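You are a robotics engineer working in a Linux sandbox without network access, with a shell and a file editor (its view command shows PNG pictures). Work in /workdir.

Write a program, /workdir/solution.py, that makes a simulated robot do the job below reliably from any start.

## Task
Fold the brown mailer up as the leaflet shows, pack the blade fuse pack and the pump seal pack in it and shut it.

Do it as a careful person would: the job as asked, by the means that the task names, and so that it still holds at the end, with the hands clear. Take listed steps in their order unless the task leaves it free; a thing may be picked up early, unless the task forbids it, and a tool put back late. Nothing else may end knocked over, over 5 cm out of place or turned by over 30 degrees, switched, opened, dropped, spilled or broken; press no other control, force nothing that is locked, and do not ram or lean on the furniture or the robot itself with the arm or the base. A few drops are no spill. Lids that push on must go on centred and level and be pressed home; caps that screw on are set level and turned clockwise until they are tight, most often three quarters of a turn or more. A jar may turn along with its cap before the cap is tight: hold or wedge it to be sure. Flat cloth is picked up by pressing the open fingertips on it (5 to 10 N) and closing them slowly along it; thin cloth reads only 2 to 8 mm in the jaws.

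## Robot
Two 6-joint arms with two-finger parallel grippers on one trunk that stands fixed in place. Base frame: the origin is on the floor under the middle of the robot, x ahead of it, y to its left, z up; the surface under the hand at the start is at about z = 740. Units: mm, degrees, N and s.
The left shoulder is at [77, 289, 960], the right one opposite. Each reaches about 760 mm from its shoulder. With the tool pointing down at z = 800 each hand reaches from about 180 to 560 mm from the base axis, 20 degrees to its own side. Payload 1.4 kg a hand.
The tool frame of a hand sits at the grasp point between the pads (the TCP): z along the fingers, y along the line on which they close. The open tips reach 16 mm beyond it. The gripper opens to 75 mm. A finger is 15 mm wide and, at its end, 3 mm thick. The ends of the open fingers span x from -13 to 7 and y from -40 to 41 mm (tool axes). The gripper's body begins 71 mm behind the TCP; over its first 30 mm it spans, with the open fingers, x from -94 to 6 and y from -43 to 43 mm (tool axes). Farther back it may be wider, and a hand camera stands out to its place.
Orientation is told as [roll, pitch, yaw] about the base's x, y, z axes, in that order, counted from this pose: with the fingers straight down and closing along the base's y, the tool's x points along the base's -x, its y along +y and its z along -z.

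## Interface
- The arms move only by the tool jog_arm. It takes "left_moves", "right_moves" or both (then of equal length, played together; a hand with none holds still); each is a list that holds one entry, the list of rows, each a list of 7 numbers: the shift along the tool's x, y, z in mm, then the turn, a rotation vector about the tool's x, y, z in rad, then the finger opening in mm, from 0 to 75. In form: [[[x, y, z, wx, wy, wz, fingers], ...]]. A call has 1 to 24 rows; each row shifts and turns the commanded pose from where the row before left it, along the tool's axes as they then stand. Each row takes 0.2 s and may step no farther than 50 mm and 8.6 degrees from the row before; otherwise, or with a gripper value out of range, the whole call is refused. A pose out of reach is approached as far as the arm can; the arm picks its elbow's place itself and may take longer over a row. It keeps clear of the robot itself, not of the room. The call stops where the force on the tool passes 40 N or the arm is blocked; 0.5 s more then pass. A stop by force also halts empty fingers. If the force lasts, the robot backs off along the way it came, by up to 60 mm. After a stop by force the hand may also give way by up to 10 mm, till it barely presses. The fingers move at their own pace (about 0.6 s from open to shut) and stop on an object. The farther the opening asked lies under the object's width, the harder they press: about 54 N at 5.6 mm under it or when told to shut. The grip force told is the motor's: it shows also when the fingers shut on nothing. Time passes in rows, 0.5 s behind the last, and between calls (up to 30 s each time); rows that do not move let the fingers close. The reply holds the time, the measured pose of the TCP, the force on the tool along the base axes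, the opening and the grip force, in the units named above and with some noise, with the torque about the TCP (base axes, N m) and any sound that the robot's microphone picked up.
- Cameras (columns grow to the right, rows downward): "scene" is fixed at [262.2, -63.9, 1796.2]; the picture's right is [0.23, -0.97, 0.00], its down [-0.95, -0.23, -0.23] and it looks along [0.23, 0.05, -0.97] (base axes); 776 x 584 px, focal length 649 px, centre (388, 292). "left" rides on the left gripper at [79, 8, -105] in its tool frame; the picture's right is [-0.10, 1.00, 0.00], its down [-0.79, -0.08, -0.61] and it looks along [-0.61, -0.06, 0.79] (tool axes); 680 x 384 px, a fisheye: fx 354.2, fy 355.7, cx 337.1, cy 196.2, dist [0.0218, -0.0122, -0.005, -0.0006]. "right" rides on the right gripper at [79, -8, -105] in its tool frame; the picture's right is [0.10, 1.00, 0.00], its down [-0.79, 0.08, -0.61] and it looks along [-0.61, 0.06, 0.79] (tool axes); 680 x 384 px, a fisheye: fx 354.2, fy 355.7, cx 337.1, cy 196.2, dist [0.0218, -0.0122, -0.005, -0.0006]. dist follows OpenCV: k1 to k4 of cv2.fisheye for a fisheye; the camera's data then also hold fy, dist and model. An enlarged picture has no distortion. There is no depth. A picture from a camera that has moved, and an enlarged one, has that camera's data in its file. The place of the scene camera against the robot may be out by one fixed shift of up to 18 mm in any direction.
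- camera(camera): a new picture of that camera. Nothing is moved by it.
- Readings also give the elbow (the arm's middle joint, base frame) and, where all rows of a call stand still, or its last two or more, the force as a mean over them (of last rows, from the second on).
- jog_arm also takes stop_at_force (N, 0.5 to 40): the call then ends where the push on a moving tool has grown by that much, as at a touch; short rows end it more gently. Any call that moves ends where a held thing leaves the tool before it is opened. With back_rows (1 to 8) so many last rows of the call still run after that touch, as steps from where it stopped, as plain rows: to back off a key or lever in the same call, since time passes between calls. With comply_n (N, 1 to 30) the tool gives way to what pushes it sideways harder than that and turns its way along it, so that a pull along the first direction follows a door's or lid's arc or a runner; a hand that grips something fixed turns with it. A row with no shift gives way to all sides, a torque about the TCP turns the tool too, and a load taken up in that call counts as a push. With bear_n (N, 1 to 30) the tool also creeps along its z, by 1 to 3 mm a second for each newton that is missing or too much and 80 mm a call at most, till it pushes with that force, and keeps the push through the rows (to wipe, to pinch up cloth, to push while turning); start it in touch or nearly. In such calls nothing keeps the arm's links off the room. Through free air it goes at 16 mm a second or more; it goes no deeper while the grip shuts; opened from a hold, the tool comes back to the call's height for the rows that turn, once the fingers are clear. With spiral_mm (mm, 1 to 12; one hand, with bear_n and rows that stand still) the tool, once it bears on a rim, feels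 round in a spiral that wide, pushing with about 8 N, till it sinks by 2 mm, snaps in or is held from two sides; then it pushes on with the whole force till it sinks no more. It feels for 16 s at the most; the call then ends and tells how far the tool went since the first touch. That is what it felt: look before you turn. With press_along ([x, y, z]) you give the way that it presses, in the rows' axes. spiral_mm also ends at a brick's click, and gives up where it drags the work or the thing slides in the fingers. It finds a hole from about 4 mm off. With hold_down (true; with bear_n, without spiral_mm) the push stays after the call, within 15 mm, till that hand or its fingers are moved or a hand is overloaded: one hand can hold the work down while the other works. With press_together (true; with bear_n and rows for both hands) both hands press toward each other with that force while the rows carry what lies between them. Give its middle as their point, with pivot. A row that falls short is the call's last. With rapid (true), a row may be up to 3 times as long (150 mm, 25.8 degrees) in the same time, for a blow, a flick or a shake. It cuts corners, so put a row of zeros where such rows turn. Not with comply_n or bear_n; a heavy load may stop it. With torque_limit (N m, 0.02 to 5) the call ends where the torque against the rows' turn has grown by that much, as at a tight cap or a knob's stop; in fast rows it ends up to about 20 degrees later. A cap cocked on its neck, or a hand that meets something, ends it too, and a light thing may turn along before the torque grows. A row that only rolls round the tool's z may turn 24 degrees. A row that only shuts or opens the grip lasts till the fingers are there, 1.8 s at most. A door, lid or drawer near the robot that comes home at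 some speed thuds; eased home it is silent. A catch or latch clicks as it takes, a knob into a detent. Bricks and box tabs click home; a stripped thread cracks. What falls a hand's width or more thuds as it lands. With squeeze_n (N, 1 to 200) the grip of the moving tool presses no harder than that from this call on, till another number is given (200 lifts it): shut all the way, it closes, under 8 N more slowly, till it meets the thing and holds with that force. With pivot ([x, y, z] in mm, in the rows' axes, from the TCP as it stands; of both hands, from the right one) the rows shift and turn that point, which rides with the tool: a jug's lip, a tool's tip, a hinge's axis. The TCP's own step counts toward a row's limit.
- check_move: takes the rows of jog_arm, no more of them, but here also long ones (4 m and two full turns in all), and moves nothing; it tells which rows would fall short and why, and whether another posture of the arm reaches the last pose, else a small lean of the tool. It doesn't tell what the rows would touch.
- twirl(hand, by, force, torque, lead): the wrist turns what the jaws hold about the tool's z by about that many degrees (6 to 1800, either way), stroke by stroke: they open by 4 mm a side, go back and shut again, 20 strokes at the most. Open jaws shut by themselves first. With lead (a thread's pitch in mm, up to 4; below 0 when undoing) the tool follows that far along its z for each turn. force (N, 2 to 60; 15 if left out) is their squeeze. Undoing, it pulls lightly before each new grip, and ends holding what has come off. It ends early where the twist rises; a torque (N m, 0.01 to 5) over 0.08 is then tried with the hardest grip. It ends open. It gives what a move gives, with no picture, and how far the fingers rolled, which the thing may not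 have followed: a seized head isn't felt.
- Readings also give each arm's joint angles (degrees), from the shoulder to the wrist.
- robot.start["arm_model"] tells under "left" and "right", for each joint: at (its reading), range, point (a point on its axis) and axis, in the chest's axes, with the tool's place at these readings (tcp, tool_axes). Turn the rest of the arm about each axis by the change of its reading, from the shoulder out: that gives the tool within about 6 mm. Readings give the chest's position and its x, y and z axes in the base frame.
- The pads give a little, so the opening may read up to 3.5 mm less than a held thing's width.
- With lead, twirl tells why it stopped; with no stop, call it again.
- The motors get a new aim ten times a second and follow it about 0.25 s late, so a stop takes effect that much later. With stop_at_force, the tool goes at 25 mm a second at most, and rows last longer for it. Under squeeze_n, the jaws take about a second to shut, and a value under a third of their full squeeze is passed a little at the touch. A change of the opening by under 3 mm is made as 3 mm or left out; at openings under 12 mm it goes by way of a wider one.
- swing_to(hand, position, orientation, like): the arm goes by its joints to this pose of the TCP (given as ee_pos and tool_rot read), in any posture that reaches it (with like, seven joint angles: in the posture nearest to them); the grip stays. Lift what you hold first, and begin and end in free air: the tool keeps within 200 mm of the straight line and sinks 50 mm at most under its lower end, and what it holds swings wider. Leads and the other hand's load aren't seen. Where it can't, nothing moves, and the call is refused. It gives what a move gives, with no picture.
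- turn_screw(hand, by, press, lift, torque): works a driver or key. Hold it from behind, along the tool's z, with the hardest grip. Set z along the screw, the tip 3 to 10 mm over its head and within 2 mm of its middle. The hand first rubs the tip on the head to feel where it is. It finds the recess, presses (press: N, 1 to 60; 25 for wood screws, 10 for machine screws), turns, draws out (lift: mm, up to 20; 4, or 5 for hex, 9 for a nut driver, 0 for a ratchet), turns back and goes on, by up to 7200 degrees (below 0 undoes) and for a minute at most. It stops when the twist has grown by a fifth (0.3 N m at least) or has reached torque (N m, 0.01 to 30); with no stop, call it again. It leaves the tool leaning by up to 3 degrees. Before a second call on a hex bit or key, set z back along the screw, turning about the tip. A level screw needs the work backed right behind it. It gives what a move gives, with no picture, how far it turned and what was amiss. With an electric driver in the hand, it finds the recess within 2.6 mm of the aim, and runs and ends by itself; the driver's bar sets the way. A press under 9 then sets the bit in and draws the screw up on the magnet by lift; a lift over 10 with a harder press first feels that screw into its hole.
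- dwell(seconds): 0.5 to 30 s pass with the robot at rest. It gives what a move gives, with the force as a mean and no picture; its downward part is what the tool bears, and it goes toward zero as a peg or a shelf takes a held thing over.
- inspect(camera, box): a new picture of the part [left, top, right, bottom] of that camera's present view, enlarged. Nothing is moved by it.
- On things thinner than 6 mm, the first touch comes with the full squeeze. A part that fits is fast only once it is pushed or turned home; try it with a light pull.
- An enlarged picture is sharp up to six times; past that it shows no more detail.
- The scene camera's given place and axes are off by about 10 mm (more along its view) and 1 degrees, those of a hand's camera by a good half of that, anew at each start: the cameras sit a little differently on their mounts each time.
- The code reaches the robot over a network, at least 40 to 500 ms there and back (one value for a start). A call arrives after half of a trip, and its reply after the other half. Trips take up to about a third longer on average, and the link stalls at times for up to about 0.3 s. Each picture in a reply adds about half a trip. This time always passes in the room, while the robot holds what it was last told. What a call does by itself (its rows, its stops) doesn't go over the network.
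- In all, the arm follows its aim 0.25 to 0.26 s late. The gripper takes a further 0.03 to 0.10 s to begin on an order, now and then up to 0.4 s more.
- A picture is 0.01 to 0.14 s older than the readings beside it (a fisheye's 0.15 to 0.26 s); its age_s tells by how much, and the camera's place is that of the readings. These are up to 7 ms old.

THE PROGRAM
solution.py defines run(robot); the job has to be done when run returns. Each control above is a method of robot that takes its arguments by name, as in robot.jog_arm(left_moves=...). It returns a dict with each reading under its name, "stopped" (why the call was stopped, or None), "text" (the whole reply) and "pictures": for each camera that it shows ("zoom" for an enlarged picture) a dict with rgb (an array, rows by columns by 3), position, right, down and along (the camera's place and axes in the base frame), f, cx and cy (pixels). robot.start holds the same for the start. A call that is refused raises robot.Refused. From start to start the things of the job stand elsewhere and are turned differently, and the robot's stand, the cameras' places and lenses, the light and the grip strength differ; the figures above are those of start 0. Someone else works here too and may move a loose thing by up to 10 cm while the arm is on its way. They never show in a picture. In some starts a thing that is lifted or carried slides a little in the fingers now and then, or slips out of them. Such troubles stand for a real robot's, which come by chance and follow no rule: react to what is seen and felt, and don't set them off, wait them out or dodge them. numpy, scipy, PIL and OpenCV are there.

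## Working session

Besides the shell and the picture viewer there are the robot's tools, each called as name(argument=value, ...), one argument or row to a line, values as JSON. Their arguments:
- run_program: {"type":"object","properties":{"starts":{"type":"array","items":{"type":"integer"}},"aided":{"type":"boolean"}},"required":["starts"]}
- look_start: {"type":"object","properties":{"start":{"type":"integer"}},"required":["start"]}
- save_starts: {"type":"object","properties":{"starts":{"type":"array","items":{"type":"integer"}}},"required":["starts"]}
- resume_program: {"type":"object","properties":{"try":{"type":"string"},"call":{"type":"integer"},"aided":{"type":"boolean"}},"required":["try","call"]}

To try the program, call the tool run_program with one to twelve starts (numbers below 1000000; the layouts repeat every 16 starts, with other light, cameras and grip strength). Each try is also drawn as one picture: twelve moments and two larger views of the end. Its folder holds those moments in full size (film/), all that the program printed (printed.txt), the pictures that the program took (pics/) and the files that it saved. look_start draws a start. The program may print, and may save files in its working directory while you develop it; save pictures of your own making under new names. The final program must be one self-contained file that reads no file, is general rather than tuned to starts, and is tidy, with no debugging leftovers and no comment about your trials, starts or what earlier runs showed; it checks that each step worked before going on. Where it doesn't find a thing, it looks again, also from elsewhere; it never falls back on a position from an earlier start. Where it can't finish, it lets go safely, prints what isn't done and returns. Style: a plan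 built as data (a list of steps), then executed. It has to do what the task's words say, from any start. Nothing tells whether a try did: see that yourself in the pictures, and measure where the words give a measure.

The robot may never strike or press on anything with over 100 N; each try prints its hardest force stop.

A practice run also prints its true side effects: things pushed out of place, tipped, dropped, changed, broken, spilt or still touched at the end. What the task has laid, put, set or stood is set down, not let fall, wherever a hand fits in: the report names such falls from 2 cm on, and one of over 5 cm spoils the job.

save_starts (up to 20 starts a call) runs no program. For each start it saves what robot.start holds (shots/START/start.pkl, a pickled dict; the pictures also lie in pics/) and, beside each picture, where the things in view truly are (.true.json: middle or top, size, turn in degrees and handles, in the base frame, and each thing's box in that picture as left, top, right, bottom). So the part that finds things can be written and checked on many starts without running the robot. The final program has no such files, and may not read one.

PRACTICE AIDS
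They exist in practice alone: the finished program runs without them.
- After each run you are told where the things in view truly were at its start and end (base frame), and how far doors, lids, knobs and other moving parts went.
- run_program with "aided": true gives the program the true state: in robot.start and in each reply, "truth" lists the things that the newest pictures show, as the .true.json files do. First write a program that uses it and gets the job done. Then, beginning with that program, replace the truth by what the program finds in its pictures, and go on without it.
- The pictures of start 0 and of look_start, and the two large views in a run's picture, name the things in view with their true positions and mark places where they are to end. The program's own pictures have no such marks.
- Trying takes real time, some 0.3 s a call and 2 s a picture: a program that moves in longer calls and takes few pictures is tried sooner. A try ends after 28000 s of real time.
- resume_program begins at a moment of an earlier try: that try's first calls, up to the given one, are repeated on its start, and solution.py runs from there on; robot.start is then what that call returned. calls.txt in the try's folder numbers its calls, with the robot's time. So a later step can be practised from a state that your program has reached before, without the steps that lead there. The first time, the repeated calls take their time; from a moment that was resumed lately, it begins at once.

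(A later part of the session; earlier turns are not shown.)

View /tmp/m.png

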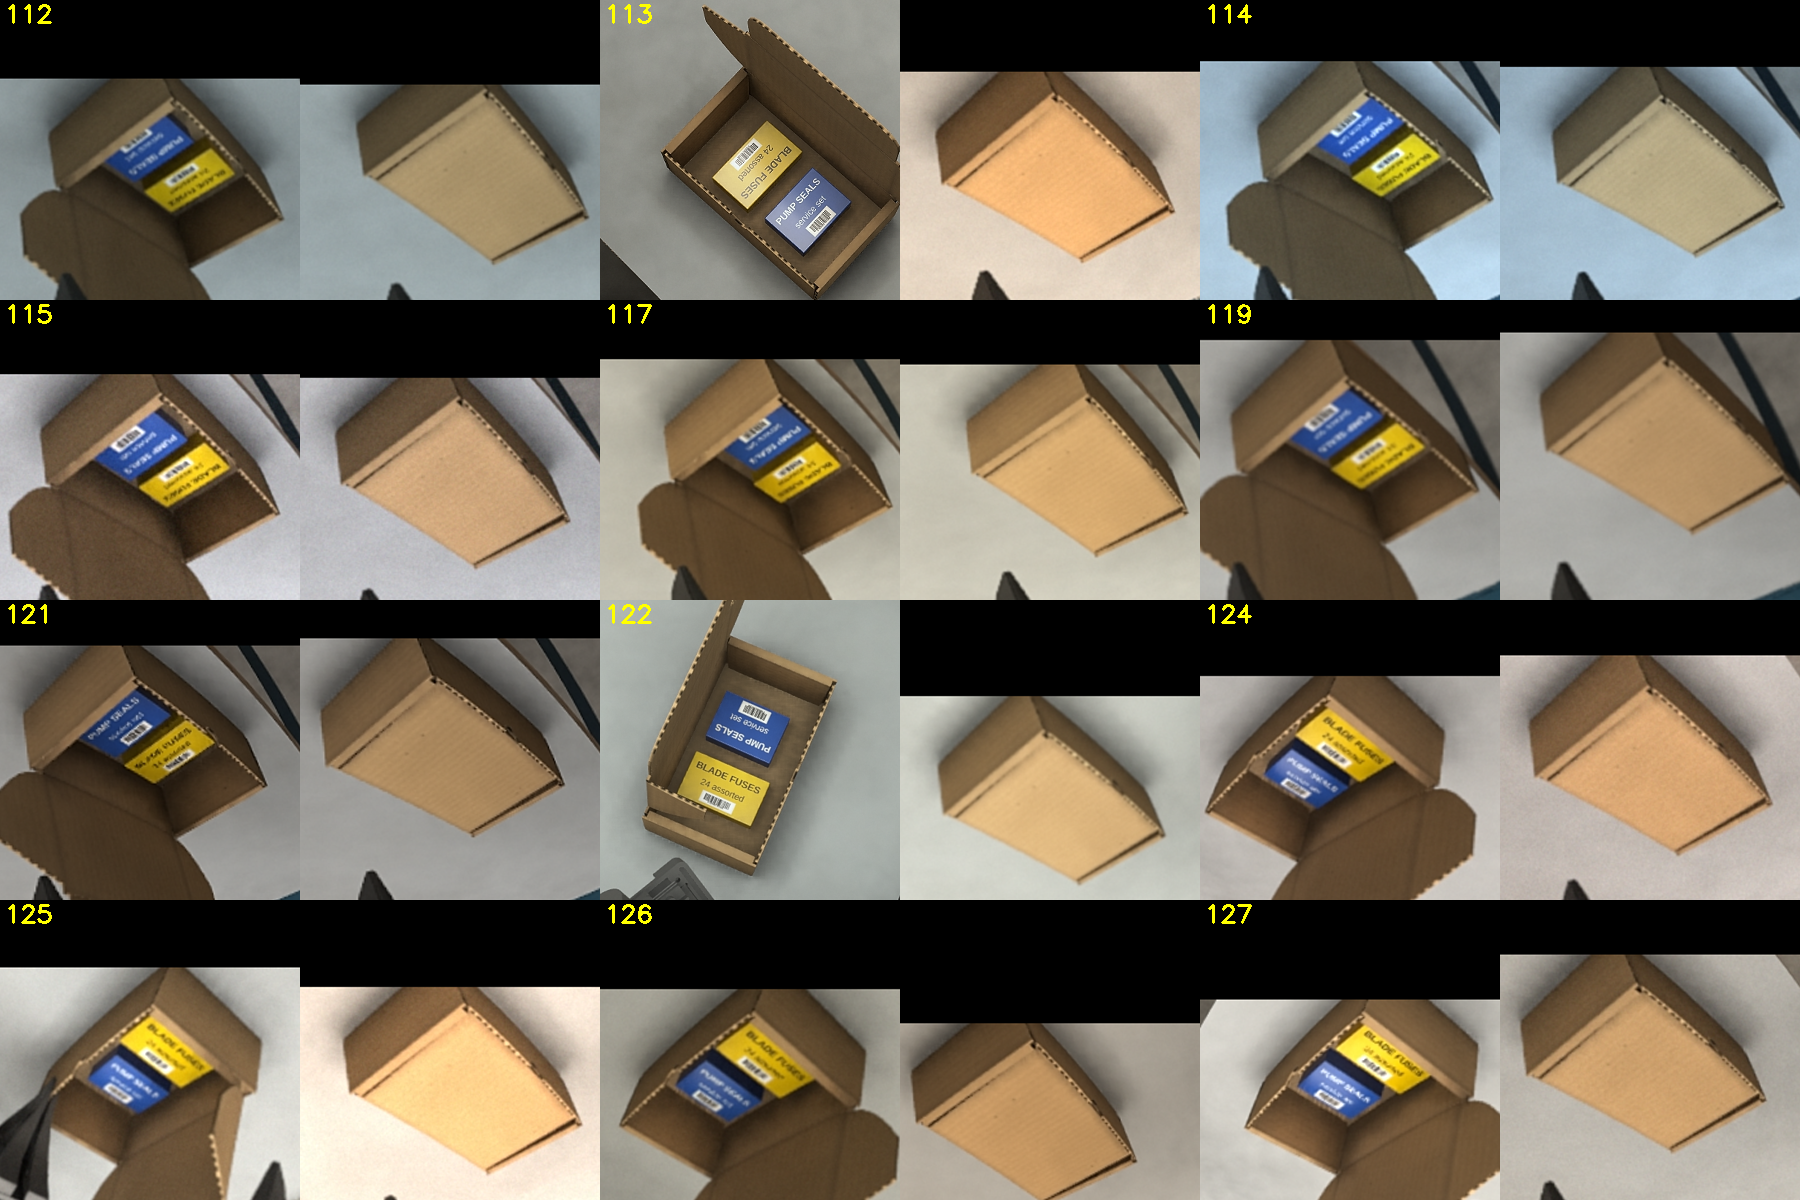

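run_program(
  starts=[116,118,120,123,404,406,408,411,407,409,415,403],
)

```text
start 116: the program ran to its end; ended at 1247 s after 664 calls; force stops 0; side effects: none; picture: runs/093_start116/film.png
truly, at the start (base frame, mm): brown mailer middle [360.0, -90.0, 741.0], turned -75.0 degrees; blade fuse pack middle [350.0, 284.0, 749.0], turned -24.0 degrees; brown mailer inside top [363.0, -89.0, 743.0], turned -75.0 degrees; pump seal pack middle [403.0, -410.0, 749.0], turned -88.0 degrees; brown mailer right wall top middle [402.0, -249.0, 741.0], turned to 0.0 degrees (shut 90.0, open 0.0); brown mailer left wall top middle [317.0, 69.0, 741.0], turned to 0.0 degrees (shut 90.0, open 0.0); brown mailer right inner wall middle [411.0, -282.0, 741.0], turned to 0.0 degrees (shut 90.0, open 0.0); brown mailer left front ear middle [245.0, 4.0, 741.0], turned to -0.0 degrees (shut 90.0, open 0.0); brown mailer left outer wall middle [326.0, 36.0, 741.0], turned to -0.0 degrees (shut 90.0, open 0.0); brown mailer left inner wall middle [308.0, 103.0, 741.0], turned to 0.0 degrees (shut 90.0, open 0.0); brown mailer right outer wall middle [393.0, -215.0, 741.0], turned to -0.0 degrees (shut 90.0, open 0.0); brown mailer right front ear middle [307.0, -228.0, 741.0], turned to -0.0 degrees (shut 90.0, open 0.0); brown mailer right back ear middle [474.0, -183.0, 741.0], turned to 0.0 degrees (shut 90.0, open 0.0); brown mailer left back ear middle [412.0, 48.0, 741.0], turned to 0.0 degrees (shut 90.0, open 0.0); brown mailer front wall middle [275.0, -112.0, 741.0], turned to 0.0 degrees (shut 90.0, open 0.0); brown mailer back wall middle [445.0, -67.0, 741.0], turned to -0.0 degrees (shut 90.0, open 0.0)
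truly, at the end (base frame, mm): brown mailer middle [367.0, 0.0, 741.0], turned -92.0 degrees; brown mailer left wall top middle [371.0, 95.0, 805.0], turned to 89.4 degrees (shut 90.0, open 0.0); brown mailer right wall top middle [364.0, -95.0, 805.0], turned to 88.3 degrees (shut 90.0, open 0.0); brown mailer left front ear middle [339.0, 96.0, 772.0], turned to 89.5 degrees (shut 90.0, open 0.0); brown mailer left outer wall middle [371.0, 99.0, 773.0], turned to 89.6 degrees (shut 90.0, open 0.0); brown mailer right front ear middle [332.0, -94.0, 772.0], turned to 89.5 degrees (shut 90.0, open 0.0); brown mailer right outer wall middle [364.0, -98.0, 773.0], turned to 89.6 degrees (shut 90.0, open 0.0); brown mailer left inner wall middle [371.0, 91.0, 774.0], turned to 90.0 degrees (shut 90.0, open 0.0); brown mailer right inner wall middle [364.0, -91.0, 774.0], turned to 91.1 degrees (shut 90.0, open 0.0); brown mailer left lid wing middle [371.0, 85.0, 779.0], turned to 94.4 degrees (shut 90.0, open 0.0); brown mailer right lid wing middle [365.0, -85.0, 779.0], turned to 94.2 degrees (shut 90.0, open 0.0)
truly, parts that move: brown mailer right wall top turns from 90 (shut) to 0 (open) degrees: 0 at the start, -0.3 to 89.1 on the way, 88.3 at the end; brown mailer left wall top turns from 90 (shut) to 0 (open) degrees: 0 at the start, -0.3 to 99.2 on the way, 89.4 at the end; brown mailer right inner wall turns from 90 (shut) to 0 (open) degrees: 0 at the start, 0 to 116.4 on the way, 91.1 at the end; brown mailer left front ear turns from 90 (shut) to 0 (open) degrees: -0 at the start, -11.5 to 151.3 on the way, 89.5 at the end; brown mailer left outer wall turns from 90 (shut) to 0 (open) degrees: -0 at the start, -0.3 to 90.4 on the way, 89.6 at the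 end; brown mailer left inner wall turns from 90 (shut) to 0 (open) degrees: 0 at the start, 0 to 108.1 on the way, 90 at the end; brown mailer right outer wall turns from 90 (shut) to 0 (open) degrees: -0 at the start, -0 to 90.4 on the way, 89.6 at the end; brown mailer right front ear turns from 90 (shut) to 0 (open) degrees: -0 at the start, -11.5 to 154.7 on the way, 89.5 at the end
The mailer is folded, packed and shut.

start 118: the program ran to its end; ended at 1197 s after 639 calls; force stops 0; side effects: none; picture: runs/093_start118/film.png
truly, at the start (base frame, mm): brown mailer middle [321.0, -76.0, 741.0], turned -93.0 degrees; blade fuse pack middle [345.0, 234.0, 749.0], turned 136.0 degrees; brown mailer inside top [325.0, -76.0, 743.0], turned -93.0 degrees; pump seal pack middle [405.0, -422.0, 749.0], turned -58.0 degrees; brown mailer left front ear middle [242.0, 48.0, 741.0], turned to -0.0 degrees (shut 90.0, open 0.0); brown mailer left outer wall middle [329.0, 54.0, 741.0], turned to -0.0 degrees (shut 90.0, open 0.0); brown mailer right inner wall middle [310.0, -275.0, 741.0], turned to 0.0 degrees (shut 90.0, open 0.0); brown mailer left wall top middle [331.0, 88.0, 741.0], turned to 0.0 degrees (shut 90.0, open 0.0); brown mailer right wall top middle [312.0, -241.0, 741.0], turned to 0.0 degrees (shut 90.0, open 0.0); brown mailer front wall middle [234.0, -71.0, 741.0], turned to 0.0 degrees (shut 90.0, open 0.0); brown mailer left inner wall middle [333.0, 123.0, 741.0], turned to 0.0 degrees (shut 90.0, open 0.0); brown mailer right back ear middle [401.0, -201.0, 741.0], turned to 0.0 degrees (shut 90.0, open 0.0); brown mailer right outer wall middle [314.0, -206.0, 741.0], turned to -0.0 degrees (shut 90.0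, open 0.0); brown mailer left back ear middle [415.0, 39.0, 741.0], turned to 0.0 degrees (shut 90.0, open 0.0); brown mailer back wall middle [410.0, -81.0, 741.0], turned to -0.0 degrees (shut 90.0, open 0.0); brown mailer right lid wing middle [490.0, -196.0, 741.0], turned to 0.0 degrees (shut 90.0, open 0.0)
truly, at the end (base frame, mm): brown mailer middle [358.0, -1.0, 741.0], turned -89.0 degrees; brown mailer right wall top middle [359.0, -96.0, 805.0], turned to 87.1 degrees (shut 90.0, open 0.0); brown mailer left wall top middle [357.0, 94.0, 805.0], turned to 89.2 degrees (shut 90.0, open 0.0); brown mailer right outer wall middle [359.0, -99.0, 773.0], turned to 89.6 degrees (shut 90.0, open 0.0); brown mailer left outer wall middle [357.0, 98.0, 773.0], turned to 89.6 degrees (shut 90.0, open 0.0); brown mailer right inner wall middle [359.0, -92.0, 774.0], turned to 92.2 degrees (shut 90.0, open 0.0); brown mailer right lid wing middle [360.0, -87.0, 779.0], turned to 92.8 degrees (shut 90.0, open 0.0); brown mailer left inner wall middle [357.0, 91.0, 774.0], turned to 90.1 degrees (shut 90.0, open 0.0); brown mailer left lid wing middle [358.0, 85.0, 779.0], turned to 93.3 degrees (shut 90.0, open 0.0)
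truly, parts that move: brown mailer left front ear turns from 90 (shut) to 0 (open) degrees: -0 at the start, -11 to 152.8 on the way, 89.5 at the end; brown mailer left outer wall turns from 90 (shut) to 0 (open) degrees: -0 at the start, -0.3 to 90.4 on the way, 89.6 at the end; brown mailer right inner wall turns from 90 (shut) to 0 (open) degrees: 0 at the start, 0 to 116.5 on the way, 92.2 at the end; brown mailer left wall top turns from 90 (shut) to 0 (open) degrees: 0 at the start, -0.4 to 99.2 on the way, 89.2 at the end; brown mailer right wall top turns from 90 (shut) to 0 (open) degrees: 0 at the start, -0.3 to 88.1 on the way, 87.1 at the end; brown mailer front wall turns from 90 (shut) to 0 (open) degrees: 0 at the start, 0 to 141.7 on the way, 89.2 at the end; brown mailer left inner wall turns from 90 (shut) to 0 (open) degrees: 0 at the start, 0 to 111 on the way, 90.1 at the end; brown mailer right back ear turns from 90 (shut) to 0 (open) degrees: 0 at the start, -7.6 to 150.3 on the way, 89.5 at the end
The mailer is folded, packed and shut.

start 120: the program ran to its end; ended at 1336 s after 674 calls; force stops 0; side effects: none; picture: runs/093_start120/film.png
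truly, at the start (base frame, mm): brown mailer middle [468.0, 72.0, 741.0], turned -58.0 degrees; blade fuse pack middle [467.0, 336.0, 749.0], turned 96.0 degrees; brown mailer inside top [472.0, 75.0, 743.0], turned -58.0 degrees; pump seal pack middle [496.0, -269.0, 749.0], turned -55.0 degrees; brown mailer front wall middle [394.0, 26.0, 741.0], turned to 0.0 degrees (shut 90.0, open 0.0); brown mailer right front ear middle [457.0, -75.0, 741.0], turned to -0.0 degrees (shut 90.0, open 0.0); brown mailer left front ear middle [332.0, 129.0, 741.0], turned to -0.0 degrees (shut 90.0, open 0.0); brown mailer right outer wall middle [536.0, -38.0, 741.0], turned to -0.0 degrees (shut 90.0, open 0.0); brown mailer right wall top middle [555.0, -68.0, 741.0], turned to 0.0 degrees (shut 90.0, open 0.0); brown mailer right inner wall middle [573.0, -97.0, 741.0], turned to 0.0 degrees (shut 90.0, open 0.0); brown mailer left outer wall middle [400.0, 183.0, 741.0], turned to -0.0 degrees (shut 90.0, open 0.0); brown mailer back wall middle [543.0, 119.0, 741.0], turned to -0.0 degrees (shut 90.0, open 0.0); brown mailer left wall top middle [382.0, 213.0, 741.0], turned to 0.0 degrees (shut 90.0, open 0.0); brown mailer right back ear middle [605.0, 16.0, 741.0], turned to 0.0 degrees (shut 90.0, open 0.0); brown mailer left inner wall middle [364.0, 242.0, 741.0], turned to 0.0 degrees (shut 90.0, open 0.0); brown mailer left back ear middle [479.0, 220.0, 741.0], turned to 0.0 degrees (shut 90.0, open 0.0)
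truly, at the end (base frame, mm): brown mailer middle [365.0, -3.0, 741.0], turned -91.0 degrees; brown mailer right wall top middle [363.0, -98.0, 805.0], turned to 88.1 degrees (shut 90.0, open 0.0); brown mailer left wall top middle [367.0, 92.0, 805.0], turned to 88.8 degrees (shut 90.0, open 0.0); brown mailer right front ear middle [331.0, -97.0, 772.0], turned to 89.5 degrees (shut 90.0, open 0.0); brown mailer right outer wall middle [363.0, -101.0, 773.0], turned to 89.6 degrees (shut 90.0, open 0.0); brown mailer left outer wall middle [367.0, 96.0, 773.0], turned to 89.6 degrees (shut 90.0, open 0.0); brown mailer right inner wall middle [363.0, -94.0, 774.0], turned to 91.2 degrees (shut 90.0, open 0.0); brown mailer right lid wing middle [364.0, -89.0, 779.0], turned to 93.3 degrees (shut 90.0, open 0.0); brown mailer left lid wing middle [368.0, 82.0, 779.0], turned to 94.7 degrees (shut 90.0, open 0.0)
truly, parts that move: brown mailer front wall turns from 90 (shut) to 0 (open) degrees: 0 at the start, -0.2 to 142.2 on the way, 89.2 at the end; brown mailer right front ear turns from 90 (shut) to 0 (open) degrees: -0 at the start, -12.1 to 152.5 on the way, 89.5 at the end; brown mailer left front ear turns from 90 (shut) to 0 (open) degrees: -0 at the start, -12.1 to 152.4 on the way, 89.5 at the end; brown mailer right outer wall turns from 90 (shut) to 0 (open) degrees: -0 at the start, -0 to 90.4 on the way, 89.6 at the end; brown mailer right wall top turns from 90 (shut) to 0 (open) degrees: 0 at the start, -0.3 to 89.4 on the way, 88.1 at the end; brown mailer right inner wall turns from 90 (shut) to 0 (open) degrees: 0 at the start, -0.1 to 110.9 on the way, 91.2 at the end; brown mailer left outer wall turns from 90 (shut) to 0 (open) degrees: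 -0 at the start, -0.2 to 90.4 on the way, 89.6 at the end; brown mailer back wall turns from 90 (shut) to 0 (open) degrees: -0 at the start, -0 to 97.3 on the way, 91.2 at the end
The mailer is folded, packed and shut.

start 123: the program ran to its end; ended at 1287 s after 647 calls; force stops 0; side effects: none; picture: runs/093_start123/film.png
truly, at the start (base frame, mm): brown mailer middle [297.0, 18.0, 741.0], turned -97.0 degrees; blade fuse pack middle [356.0, 364.0, 749.0], turned -99.0 degrees; brown mailer inside top [301.0, 18.0, 743.0], turned -97.0 degrees; pump seal pack middle [293.0, -334.0, 749.0], turned -81.0 degrees; brown mailer left outer wall middle [313.0, 147.0, 741.0], turned to -0.0 degrees (shut 90.0, open 0.0); brown mailer left wall top middle [317.0, 182.0, 741.0], turned to 0.0 degrees (shut 90.0, open 0.0); brown mailer left inner wall middle [321.0, 216.0, 741.0], turned to 0.0 degrees (shut 90.0, open 0.0); brown mailer left front ear middle [225.0, 147.0, 741.0], turned to -0.0 degrees (shut 90.0, open 0.0); brown mailer left back ear middle [397.0, 127.0, 741.0], turned to 0.0 degrees (shut 90.0, open 0.0); brown mailer right outer wall middle [282.0, -111.0, 741.0], turned to -0.0 degrees (shut 90.0, open 0.0); brown mailer right wall top middle [278.0, -146.0, 741.0], turned to 0.0 degrees (shut 90.0, open 0.0); brown mailer right front ear middle [197.0, -91.0, 741.0], turned to -0.0 degrees (shut 90.0, open 0.0); brown mailer right inner wall middle [274.0, -180.0, 741.0], turned to 0.0 degrees (shut 90.0, open 0.0); brown mailer front wall middle [210.0, 28.0, 741.0], turned to 0.0 degrees (shut 90.0, open 0.0); brown mailer right back ear middle [369.0, -111.0, 741.0], turned to 0.0 degrees (shut 90.0, open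 0.0); brown mailer back wall middle [385.0, 8.0, 741.0], turned to -0.0 degrees (shut 90.0, open 0.0)
truly, at the end (base frame, mm): brown mailer right wall top middle [371.0, -123.0, 805.0], turned to 88.4 degrees (shut 90.0, open 0.0); brown mailer right front ear middle [339.0, -121.0, 772.0], turned to 89.5 degrees (shut 90.0, open 0.0); brown mailer right outer wall middle [371.0, -126.0, 773.0], turned to 89.6 degrees (shut 90.0, open 0.0); brown mailer right inner wall middle [371.0, -119.0, 774.0], turned to 91.0 degrees (shut 90.0, open 0.0); brown mailer right lid wing middle [372.0, -113.0, 779.0], turned to 94.1 degrees (shut 90.0, open 0.0); brown mailer left wall top middle [379.0, 67.0, 805.0], turned to 88.5 degrees (shut 90.0, open 0.0); brown mailer left front ear middle [347.0, 69.0, 772.0], turned to 89.5 degrees (shut 90.0, open 0.0); brown mailer left outer wall middle [379.0, 71.0, 773.0], turned to 89.6 degrees (shut 90.0, open 0.0); brown mailer left inner wall middle [379.0, 64.0, 774.0], turned to 90.9 degrees (shut 90.0, open 0.0); brown mailer left lid wing middle [379.0, 58.0, 779.0], turned to 93.3 degrees (shut 90.0, open 0.0); brown mailer lid middle [375.0, -28.0, 802.0], turned to 91.2 degrees (shut 90.0, open 0.0); brown mailer front wall middle [318.0, -25.0, 773.0], turned to 89.2 degrees (shut 90.0, open 0.0); brown mailer tuck flap middle [321.0, -25.0, 772.0], turned to 88.4 degrees (shut 90.0, open 0.0); orange t-shirt middle [598.0, -707.0, 772.0], its own corners (two of the hem, then the upper outer ends) [[537.0, -711.0, 741.0], [590.0, -705.0, 741.0], [631.0, -808.0, 741.0], [547.0, -632.0, 741.0]], the middle of its top edge [681.0, -716.0, 743.0], 18% lying open
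truly, parts that move: brown mailer left outer wall turns from 90 (shut) to 0 (open) degrees: -0 at the start, -0.3 to 90.4 on the way, 89.6 at the end; brown mailer left wall top turns from 90 (shut) to 0 (open) degrees: 0 at the start, -0.3 to 99.3 on the way, 88.5 at the end; brown mailer left inner wall turns from 90 (shut) to 0 (open) degrees: 0 at the start, 0 to 106.2 on the way, 90.9 at the end; brown mailer left front ear turns from 90 (shut) to 0 (open) degrees: -0 at the start, -10.6 to 150.1 on the way, 89.5 at the end; brown mailer left back ear turns from 90 (shut) to 0 (open) degrees: 0 at the start, -7.8 to 152.6 on the way, 89.5 at the end; brown mailer right outer wall turns from 90 (shut) to 0 (open) degrees: -0 at the start, -0 to 90.4 on the way, 89.6 at the end; brown mailer right wall top turns from 90 (shut) to 0 (open) degrees: 0 at the start, -0.3 to 88.6 on the way, 88.4 at the end; brown mailer right front ear turns from 90 (shut) to 0 (open) degrees: -0 at the start, -10.6 to 154.1 on the way, 89.5 at the end
The mailer is folded, packed and shut.

start 404: the program ran to its end; ended at 1356 s after 667 calls; force stops 0; side effects: none; picture: runs/093_start404/film.png
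truly, at the start (base frame, mm): brown mailer middle [360.0, -90.0, 741.0], turned -75.0 degrees; blade fuse pack middle [350.0, 284.0, 749.0], turned -24.0 degrees; brown mailer inside top [363.0, -89.0, 743.0], turned -75.0 degrees; pump seal pack middle [403.0, -410.0, 749.0], turned -88.0 degrees; brown mailer left inner wall middle [308.0, 103.0, 741.0], turned to 0.0 degrees (shut 90.0, open 0.0); brown mailer left wall top middle [317.0, 69.0, 741.0], turned to 0.0 degrees (shut 90.0, open 0.0); brown mailer left outer wall middle [326.0, 36.0, 741.0], turned to -0.0 degrees (shut 90.0, open 0.0); brown mailer left back ear middle [412.0, 48.0, 741.0], turned to 0.0 degrees (shut 90.0, open 0.0); brown mailer left front ear middle [245.0, 4.0, 741.0], turned to -0.0 degrees (shut 90.0, open 0.0); brown mailer right front ear middle [307.0, -228.0, 741.0], turned to -0.0 degrees (shut 90.0, open 0.0); brown mailer front wall middle [275.0, -112.0, 741.0], turned to 0.0 degrees (shut 90.0, open 0.0); brown mailer left lid wing middle [500.0, 62.0, 741.0], turned to 0.0 degrees (shut 90.0, open 0.0); brown mailer right outer wall middle [393.0, -215.0, 741.0], turned to -0.0 degrees (shut 90.0, open 0.0); brown mailer right wall top middle [402.0, -249.0, 741.0], turned to 0.0 degrees (shut 90.0, open 0.0); brown mailer back wall middle [445.0, -67.0, 741.0], turned to -0.0 degrees (shut 90.0, open 0.0); brown mailer right inner wall middle [411.0, -282.0, 741.0], turned to 0.0 degrees (shut 90.0, open 0.0)
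truly, at the end (base frame, mm): brown mailer middle [388.0, -3.0, 741.0], turned -92.0 degrees; brown mailer right wall top middle [385.0, -98.0, 805.0], turned to 87.9 degrees (shut 90.0, open 0.0); brown mailer left wall top middle [391.0, 92.0, 805.0], turned to 88.6 degrees (shut 90.0, open 0.0); brown mailer right front ear middle [353.0, -97.0, 772.0], turned to 89.5 degrees (shut 90.0, open 0.0); brown mailer right outer wall middle [385.0, -101.0, 773.0], turned to 89.6 degrees (shut 90.0, open 0.0); brown mailer left front ear middle [359.0, 93.0, 772.0], turned to 89.5 degrees (shut 90.0, open 0.0); brown mailer left outer wall middle [391.0, 96.0, 773.0], turned to 89.6 degrees (shut 90.0, open 0.0); brown mailer right inner wall middle [385.0, -94.0, 774.0], turned to 91.4 degrees (shut 90.0, open 0.0); brown mailer right lid wing middle [386.0, -88.0, 779.0], turned to 93.3 degrees (shut 90.0, open 0.0); brown mailer left inner wall middle [391.0, 89.0, 774.0], turned to 90.8 degrees (shut 90.0, open 0.0); brown mailer left lid wing middle [392.0, 82.0, 779.0], turned to 94.3 degrees (shut 90.0, open 0.0)
truly, parts that move: brown mailer left inner wall turns from 90 (shut) to 0 (open) degrees: 0 at the start, 0 to 106.5 on the way, 90.8 at the end; brown mailer left wall top turns from 90 (shut) to 0 (open) degrees: 0 at the start, -0.3 to 99.3 on the way, 88.6 at the end; brown mailer left outer wall turns from 90 (shut) to 0 (open) degrees: -0 at the start, -0.2 to 90.4 on the way, 89.6 at the end; brown mailer left back ear turns from 90 (shut) to 0 (open) degrees: 0 at the start, -8 to 161.2 on the way, 89.6 at the end; brown mailer left front ear turns from 90 (shut) to 0 (open) degrees: -0 at the start, -11.5 to 150.3 on the way, 89.5 at the end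; brown mailer right front ear turns from 90 (shut) to 0 (open) degrees: -0 at the start, -11.5 to 152.2 on the way, 89.5 at the end; brown mailer front wall turns from 90 (shut) to 0 (open) degrees: 0 at the start, 0 to 141.9 on the way, 89.2 at the end; brown mailer left lid wing turns from 90 (shut) to 0 (open) degrees: 0 at the start, 0 to 157.6 on the way, 94.3 at the end
The mailer is folded, packed and shut.

start 406: the program ran to its end; ended at 1259 s after 650 calls; force stops 0; side effects: none; picture: runs/093_start406/film.png
truly, at the start (base frame, mm): brown mailer middle [321.0, -76.0, 741.0], turned -93.0 degrees; blade fuse pack middle [345.0, 234.0, 749.0], turned 136.0 degrees; brown mailer inside top [325.0, -76.0, 743.0], turned -93.0 degrees; pump seal pack middle [405.0, -422.0, 749.0], turned -58.0 degrees; brown mailer left front ear middle [242.0, 48.0, 741.0], turned to -0.0 degrees (shut 90.0, open 0.0); brown mailer left outer wall middle [329.0, 54.0, 741.0], turned to -0.0 degrees (shut 90.0, open 0.0); brown mailer left wall top middle [331.0, 88.0, 741.0], turned to 0.0 degrees (shut 90.0, open 0.0); brown mailer left inner wall middle [332.0, 123.0, 741.0], turned to 0.0 degrees (shut 90.0, open 0.0); brown mailer front wall middle [234.0, -71.0, 741.0], turned to 0.0 degrees (shut 90.0, open 0.0); brown mailer left back ear middle [415.0, 39.0, 741.0], turned to 0.0 degrees (shut 90.0, open 0.0); brown mailer right inner wall middle [310.0, -275.0, 741.0], turned to 0.0 degrees (shut 90.0, open 0.0); brown mailer right wall top middle [312.0, -241.0, 741.0], turned to 0.0 degrees (shut 90.0, open 0.0); brown mailer right outer wall middle [314.0, -206.0, 741.0], turned to -0.0 degrees (shut 90.0, open 0.0); brown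 mailer right back ear middle [401.0, -201.0, 741.0], turned to 0.0 degrees (shut 90.0, open 0.0); brown mailer back wall middle [410.0, -81.0, 741.0], turned to -0.0 degrees (shut 90.0, open 0.0); brown mailer right front ear middle [228.0, -191.0, 741.0], turned to -0.0 degrees (shut 90.0, open 0.0)
truly, at the end (base frame, mm): brown mailer middle [364.0, 3.0, 741.0], turned -91.0 degrees; brown mailer right wall top middle [364.0, -92.0, 805.0], turned to 87.7 degrees (shut 90.0, open 0.0); brown mailer left wall top middle [365.0, 98.0, 805.0], turned to 89.2 degrees (shut 90.0, open 0.0); brown mailer right front ear middle [332.0, -92.0, 772.0], turned to 89.5 degrees (shut 90.0, open 0.0); brown mailer left front ear middle [333.0, 98.0, 772.0], turned to 89.5 degrees (shut 90.0, open 0.0); brown mailer right outer wall middle [364.0, -95.0, 773.0], turned to 89.6 degrees (shut 90.0, open 0.0); brown mailer left outer wall middle [365.0, 102.0, 773.0], turned to 89.6 degrees (shut 90.0, open 0.0); brown mailer right inner wall middle [364.0, -88.0, 774.0], turned to 91.6 degrees (shut 90.0, open 0.0); brown mailer left inner wall middle [365.0, 94.0, 774.0], turned to 90.1 degrees (shut 90.0, open 0.0); brown mailer right lid wing middle [365.0, -82.0, 779.0], turned to 95.1 degrees (shut 90.0, open 0.0); brown mailer left lid wing middle [366.0, 89.0, 779.0], turned to 92.2 degrees (shut 90.0, open 0.0)
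truly, parts that move: brown mailer left front ear turns from 90 (shut) to 0 (open) degrees: -0 at the start, -11.2 to 151 on the way, 89.5 at the end; brown mailer left outer wall turns from 90 (shut) to 0 (open) degrees: -0 at the start, -0.4 to 90.4 on the way, 89.6 at the end; brown mailer left wall top turns from 90 (shut) to 0 (open) degrees: 0 at the start, -0.3 to 99.4 on the way, 89.2 at the end; brown mailer left inner wall turns from 90 (shut) to 0 (open) degrees: 0 at the start, 0 to 112.7 on the way, 90.1 at the end; brown mailer front wall turns from 90 (shut) to 0 (open) degrees: 0 at the start, 0 to 141.7 on the way, 89.2 at the end; brown mailer left back ear turns from 90 (shut) to 0 (open) degrees: 0 at the start, -8.2 to 155.7 on the way, 89.5 at the end; brown mailer right inner wall turns from 90 (shut) to 0 (open) degrees: 0 at the start, 0 to 113.6 on the way, 91.6 at the end; brown mailer right wall top turns from 90 (shut) to 0 (open) degrees: 0 at the start, -0.3 to 88.9 on the way, 87.7 at the end
The mailer is folded, packed and shut.

start 408: the program ran to its end; ended at 1319 s after 686 calls; force stops 0; side effects: none; picture: runs/093_start408/film.png
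truly, at the start (base frame, mm): brown mailer middle [468.0, 72.0, 741.0], turned -58.0 degrees; blade fuse pack middle [467.0, 336.0, 749.0], turned 96.0 degrees; brown mailer inside top [472.0, 74.0, 743.0], turned -58.0 degrees; pump seal pack middle [496.0, -270.0, 749.0], turned -55.0 degrees; brown mailer right front ear middle [457.0, -75.0, 741.0], turned to -0.0 degrees (shut 90.0, open 0.0); brown mailer front wall middle [394.0, 26.0, 741.0], turned to 0.0 degrees (shut 90.0, open 0.0); brown mailer right outer wall middle [536.0, -38.0, 741.0], turned to -0.0 degrees (shut 90.0, open 0.0); brown mailer left front ear middle [332.0, 129.0, 741.0], turned to -0.0 degrees (shut 90.0, open 0.0); brown mailer right wall top middle [555.0, -68.0, 741.0], turned to 0.0 degrees (shut 90.0, open 0.0); brown mailer right inner wall middle [573.0, -97.0, 741.0], turned to 0.0 degrees (shut 90.0, open 0.0); brown mailer left outer wall middle [400.0, 183.0, 741.0], turned to -0.0 degrees (shut 90.0, open 0.0); brown mailer left inner wall middle [364.0, 242.0, 741.0], turned to 0.0 degrees (shut 90.0, open 0.0); brown mailer right back ear middle [605.0, 16.0, 741.0], turned to 0.0 degrees (shut 90.0, open 0.0); brown mailer back wall middle [543.0, 119.0, 741.0], turned to -0.0 degrees (shut 90.0, open 0.0); brown mailer left wall top middle [382.0, 213.0, 741.0], turned to 0.0 degrees (shut 90.0, open 0.0); brown mailer left back ear middle [479.0, 220.0, 741.0], turned to 0.0 degrees (shut 90.0, open 0.0)
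truly, at the end (base frame, mm): brown mailer middle [375.0, -1.0, 741.0], turned -92.0 degrees; brown mailer left wall top middle [378.0, 94.0, 805.0], turned to 89.2 degrees (shut 90.0, open 0.0); brown mailer right wall top middle [372.0, -96.0, 805.0], turned to 88.3 degrees (shut 90.0, open 0.0); brown mailer right front ear middle [340.0, -95.0, 772.0], turned to 89.5 degrees (shut 90.0, open 0.0); brown mailer left outer wall middle [378.0, 97.0, 773.0], turned to 89.6 degrees (shut 90.0, open 0.0); brown mailer right outer wall middle [372.0, -100.0, 773.0], turned to 89.6 degrees (shut 90.0, open 0.0); brown mailer left inner wall middle [378.0, 90.0, 774.0], turned to 90.1 degrees (shut 90.0, open 0.0); brown mailer right inner wall middle [372.0, -92.0, 774.0], turned to 91.0 degrees (shut 90.0, open 0.0); brown mailer left lid wing middle [379.0, 84.0, 779.0], turned to 94.1 degrees (shut 90.0, open 0.0); brown mailer right lid wing middle [373.0, -87.0, 779.0], turned to 93.2 degrees (shut 90.0, open 0.0)
truly, parts that move: brown mailer right front ear turns from 90 (shut) to 0 (open) degrees: -0 at the start, -11.2 to 148.9 on the way, 89.5 at the end; brown mailer front wall turns from 90 (shut) to 0 (open) degrees: 0 at the start, 0 to 141.7 on the way, 89.2 at the end; brown mailer right outer wall turns from 90 (shut) to 0 (open) degrees: -0 at the start, -0 to 90.4 on the way, 89.6 at the end; brown mailer left front ear turns from 90 (shut) to 0 (open) degrees: -0 at the start, -11.2 to 150.3 on the way, 89.5 at the end; brown mailer right wall top turns from 90 (shut) to 0 (open) degrees: 0 at the start, -0.3 to 89.4 on the way, 88.3 at the end; brown mailer right inner wall turns from 90 (shut) to 0 (open) degrees: 0 at the start, 0 to 114.6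 on the way, 91 at the end; brown mailer left outer wall turns from 90 (shut) to 0 (open) degrees: -0 at the start, -0.3 to 90.4 on the way, 89.6 at the end; brown mailer left inner wall turns from 90 (shut) to 0 (open) degrees: 0 at the start, 0 to 112.7 on the way, 90.1 at the end
The mailer is folded, packed and shut.

start 411: the program ran to its end; ended at 1236 s after 640 calls; force stops 0; side effects: none; picture: runs/093_start411/film.png
truly, at the start (base frame, mm): brown mailer middle [297.0, 18.0, 741.0], turned -97.0 degrees; blade fuse pack middle [356.0, 364.0, 749.0], turned -99.0 degrees; brown mailer inside top [301.0, 18.0, 743.0], turned -97.0 degrees; pump seal pack middle [293.0, -334.0, 749.0], turned -81.0 degrees; brown mailer left outer wall middle [313.0, 147.0, 741.0], turned to -0.0 degrees (shut 90.0, open 0.0); brown mailer right outer wall middle [282.0, -111.0, 741.0], turned to -0.0 degrees (shut 90.0, open 0.0); brown mailer right wall top middle [278.0, -146.0, 741.0], turned to 0.0 degrees (shut 90.0, open 0.0); brown mailer left wall top middle [317.0, 182.0, 741.0], turned to 0.0 degrees (shut 90.0, open 0.0); brown mailer right inner wall middle [274.0, -180.0, 741.0], turned to 0.0 degrees (shut 90.0, open 0.0); brown mailer right back ear middle [369.0, -111.0, 741.0], turned to 0.0 degrees (shut 90.0, open 0.0); brown mailer left inner wall middle [321.0, 216.0, 741.0], turned to 0.0 degrees (shut 90.0, open 0.0); brown mailer left front ear middle [225.0, 147.0, 741.0], turned to -0.0 degrees (shut 90.0, open 0.0); brown mailer left back ear middle [397.0, 127.0, 741.0], turned to 0.0 degrees (shut 90.0, open 0.0); brown mailer right front ear middle [197.0, -91.0, 741.0], turned to -0.0 degrees (shut 90.0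, open 0.0); brown mailer front wall middle [210.0, 28.0, 741.0], turned to 0.0 degrees (shut 90.0, open 0.0); brown mailer back wall middle [385.0, 8.0, 741.0], turned to -0.0 degrees (shut 90.0, open 0.0)
truly, at the end (base frame, mm): brown mailer right wall top middle [381.0, -113.0, 805.0], turned to 89.9 degrees (shut 90.0, open 0.0); brown mailer right outer wall middle [380.0, -117.0, 773.0], turned to 89.6 degrees (shut 90.0, open 0.0); brown mailer left wall top middle [395.0, 77.0, 805.0], turned to 89.0 degrees (shut 90.0, open 0.0); brown mailer right inner wall middle [381.0, -110.0, 774.0], turned to 89.5 degrees (shut 90.0, open 0.0); brown mailer left front ear middle [363.0, 79.0, 772.0], turned to 89.5 degrees (shut 90.0, open 0.0); brown mailer right lid wing middle [382.0, -104.0, 779.0], turned to 92.8 degrees (shut 90.0, open 0.0); brown mailer left outer wall middle [395.0, 80.0, 773.0], turned to 89.6 degrees (shut 90.0, open 0.0); brown mailer left inner wall middle [394.0, 73.0, 774.0], turned to 90.4 degrees (shut 90.0, open 0.0); brown mailer left lid wing middle [395.0, 67.0, 779.0], turned to 93.3 degrees (shut 90.0, open 0.0)
truly, parts that move: brown mailer left outer wall turns from 90 (shut) to 0 (open) degrees: -0 at the start, -0.4 to 90.4 on the way, 89.6 at the end; brown mailer right outer wall turns from 90 (shut) to 0 (open) degrees: -0 at the start, -0 to 90.5 on the way, 89.6 at the end; brown mailer right wall top turns from 90 (shut) to 0 (open) degrees: 0 at the start, -0.3 to 90 on the way, 89.9 at the end; brown mailer left wall top turns from 90 (shut) to 0 (open) degrees: 0 at the start, -0.3 to 99.4 on the way, 89 at the end; brown mailer right inner wall turns from 90 (shut) to 0 (open) degrees: 0 at the start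, 0 to 115.4 on the way, 89.5 at the end; brown mailer right back ear turns from 90 (shut) to 0 (open) degrees: 0 at the start, -7.5 to 154.8 on the way, 89.5 at the end; brown mailer left inner wall turns from 90 (shut) to 0 (open) degrees: 0 at the start, 0 to 109.7 on the way, 90.4 at the end; brown mailer left front ear turns from 90 (shut) to 0 (open) degrees: -0 at the start, -11.2 to 153.4 on the way, 89.5 at the end
The mailer is folded, packed and shut.

start 407: the program ran to its end; ended at 1452 s after 652 calls; force stops 0; side effects: none; picture: runs/093_start407/film.png
truly, at the start (base frame, mm): brown mailer middle [473.0, -67.0, 741.0], turned -80.0 degrees; blade fuse pack middle [517.0, 267.0, 749.0], turned -96.0 degrees; brown mailer inside top [477.0, -67.0, 743.0], turned -80.0 degrees; pump seal pack middle [526.0, -492.0, 749.0], turned -83.0 degrees; brown mailer left inner wall middle [437.0, 128.0, 741.0], turned to 0.0 degrees (shut 90.0, open 0.0); brown mailer right front ear middle [410.0, -201.0, 741.0], turned to -0.0 degrees (shut 90.0, open 0.0); brown mailer left wall top middle [444.0, 95.0, 741.0], turned to 0.0 degrees (shut 90.0, open 0.0)
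truly, at the end (base frame, mm): brown mailer middle [390.0, -12.0, 741.0], turned -90.0 degrees; brown mailer right wall top middle [390.0, -107.0, 805.0], turned to 88.3 degrees (shut 90.0, open 0.0); brown mailer right outer wall middle [390.0, -111.0, 773.0], turned to 89.6 degrees (shut 90.0, open 0.0); brown mailer right inner wall middle [390.0, -103.0, 774.0], turned to 91.0 degrees (shut 90.0, open 0.0); brown mailer right lid wing middle [391.0, -98.0, 779.0], turned to 92.0 degrees (shut 90.0, open 0.0); brown mailer left wall top middle [390.0, 83.0, 805.0], turned to 89.4 degrees (shut 90.0, open 0.0); brown mailer left outer wall middle [390.0, 86.0, 773.0], turned to 89.6 degrees (shut 90.0, open 0.0); brown mailer left inner wall middle [390.0, 79.0, 774.0], turned to 89.9 degrees (shut 90.0, open 0.0); brown mailer left lid wing middle [391.0, 73.0, 779.0], turned to 95.4 degrees (shut 90.0, open 0.0)
truly, parts that move: brown mailer left inner wall turns from 90 (shut) to 0 (open) degrees: 0 at the start, 0 to 108.5 on the way, 89.9 at the end; brown mailer right front ear turns from 90 (shut) to 0 (open) degrees: -0 at the start, -10.9 to 152.1 on the way, 89.5 at the end; brown mailer left wall top turns from 90 (shut) to 0 (open) degrees: 0 at the start, -0.4 to 98.4 on the way, 89.4 at the end; brown mailer right inner wall turns from 90 (shut) to 0 (open) degrees: 0 at the start, 0 to 116.9 on the way, 91 at the end; brown mailer right wall top turns from 90 (shut) to 0 (open) degrees: 0 at the start, -0.4 to 89.7 on the way, 88.3 at the end; brown mailer right outer wall turns from 90 (shut) to 0 (open) degrees: -0 at the start, -0 to 90.4 on the way, 89.6 at the end; brown mailer front wall turns from 90 (shut) to 0 (open) degrees: 0 at the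 start, -1.5 to 141.6 on the way, 89.2 at the end; brown mailer right back ear turns from 90 (shut) to 0 (open) degrees: 0 at the start, -7.5 to 144.7 on the way, 89.5 at the end
The mailer is folded, packed and shut.

start 409: the program ran to its end; ended at 1263 s after 679 calls; force stops 0; side effects: none; picture: runs/093_start409/film.png
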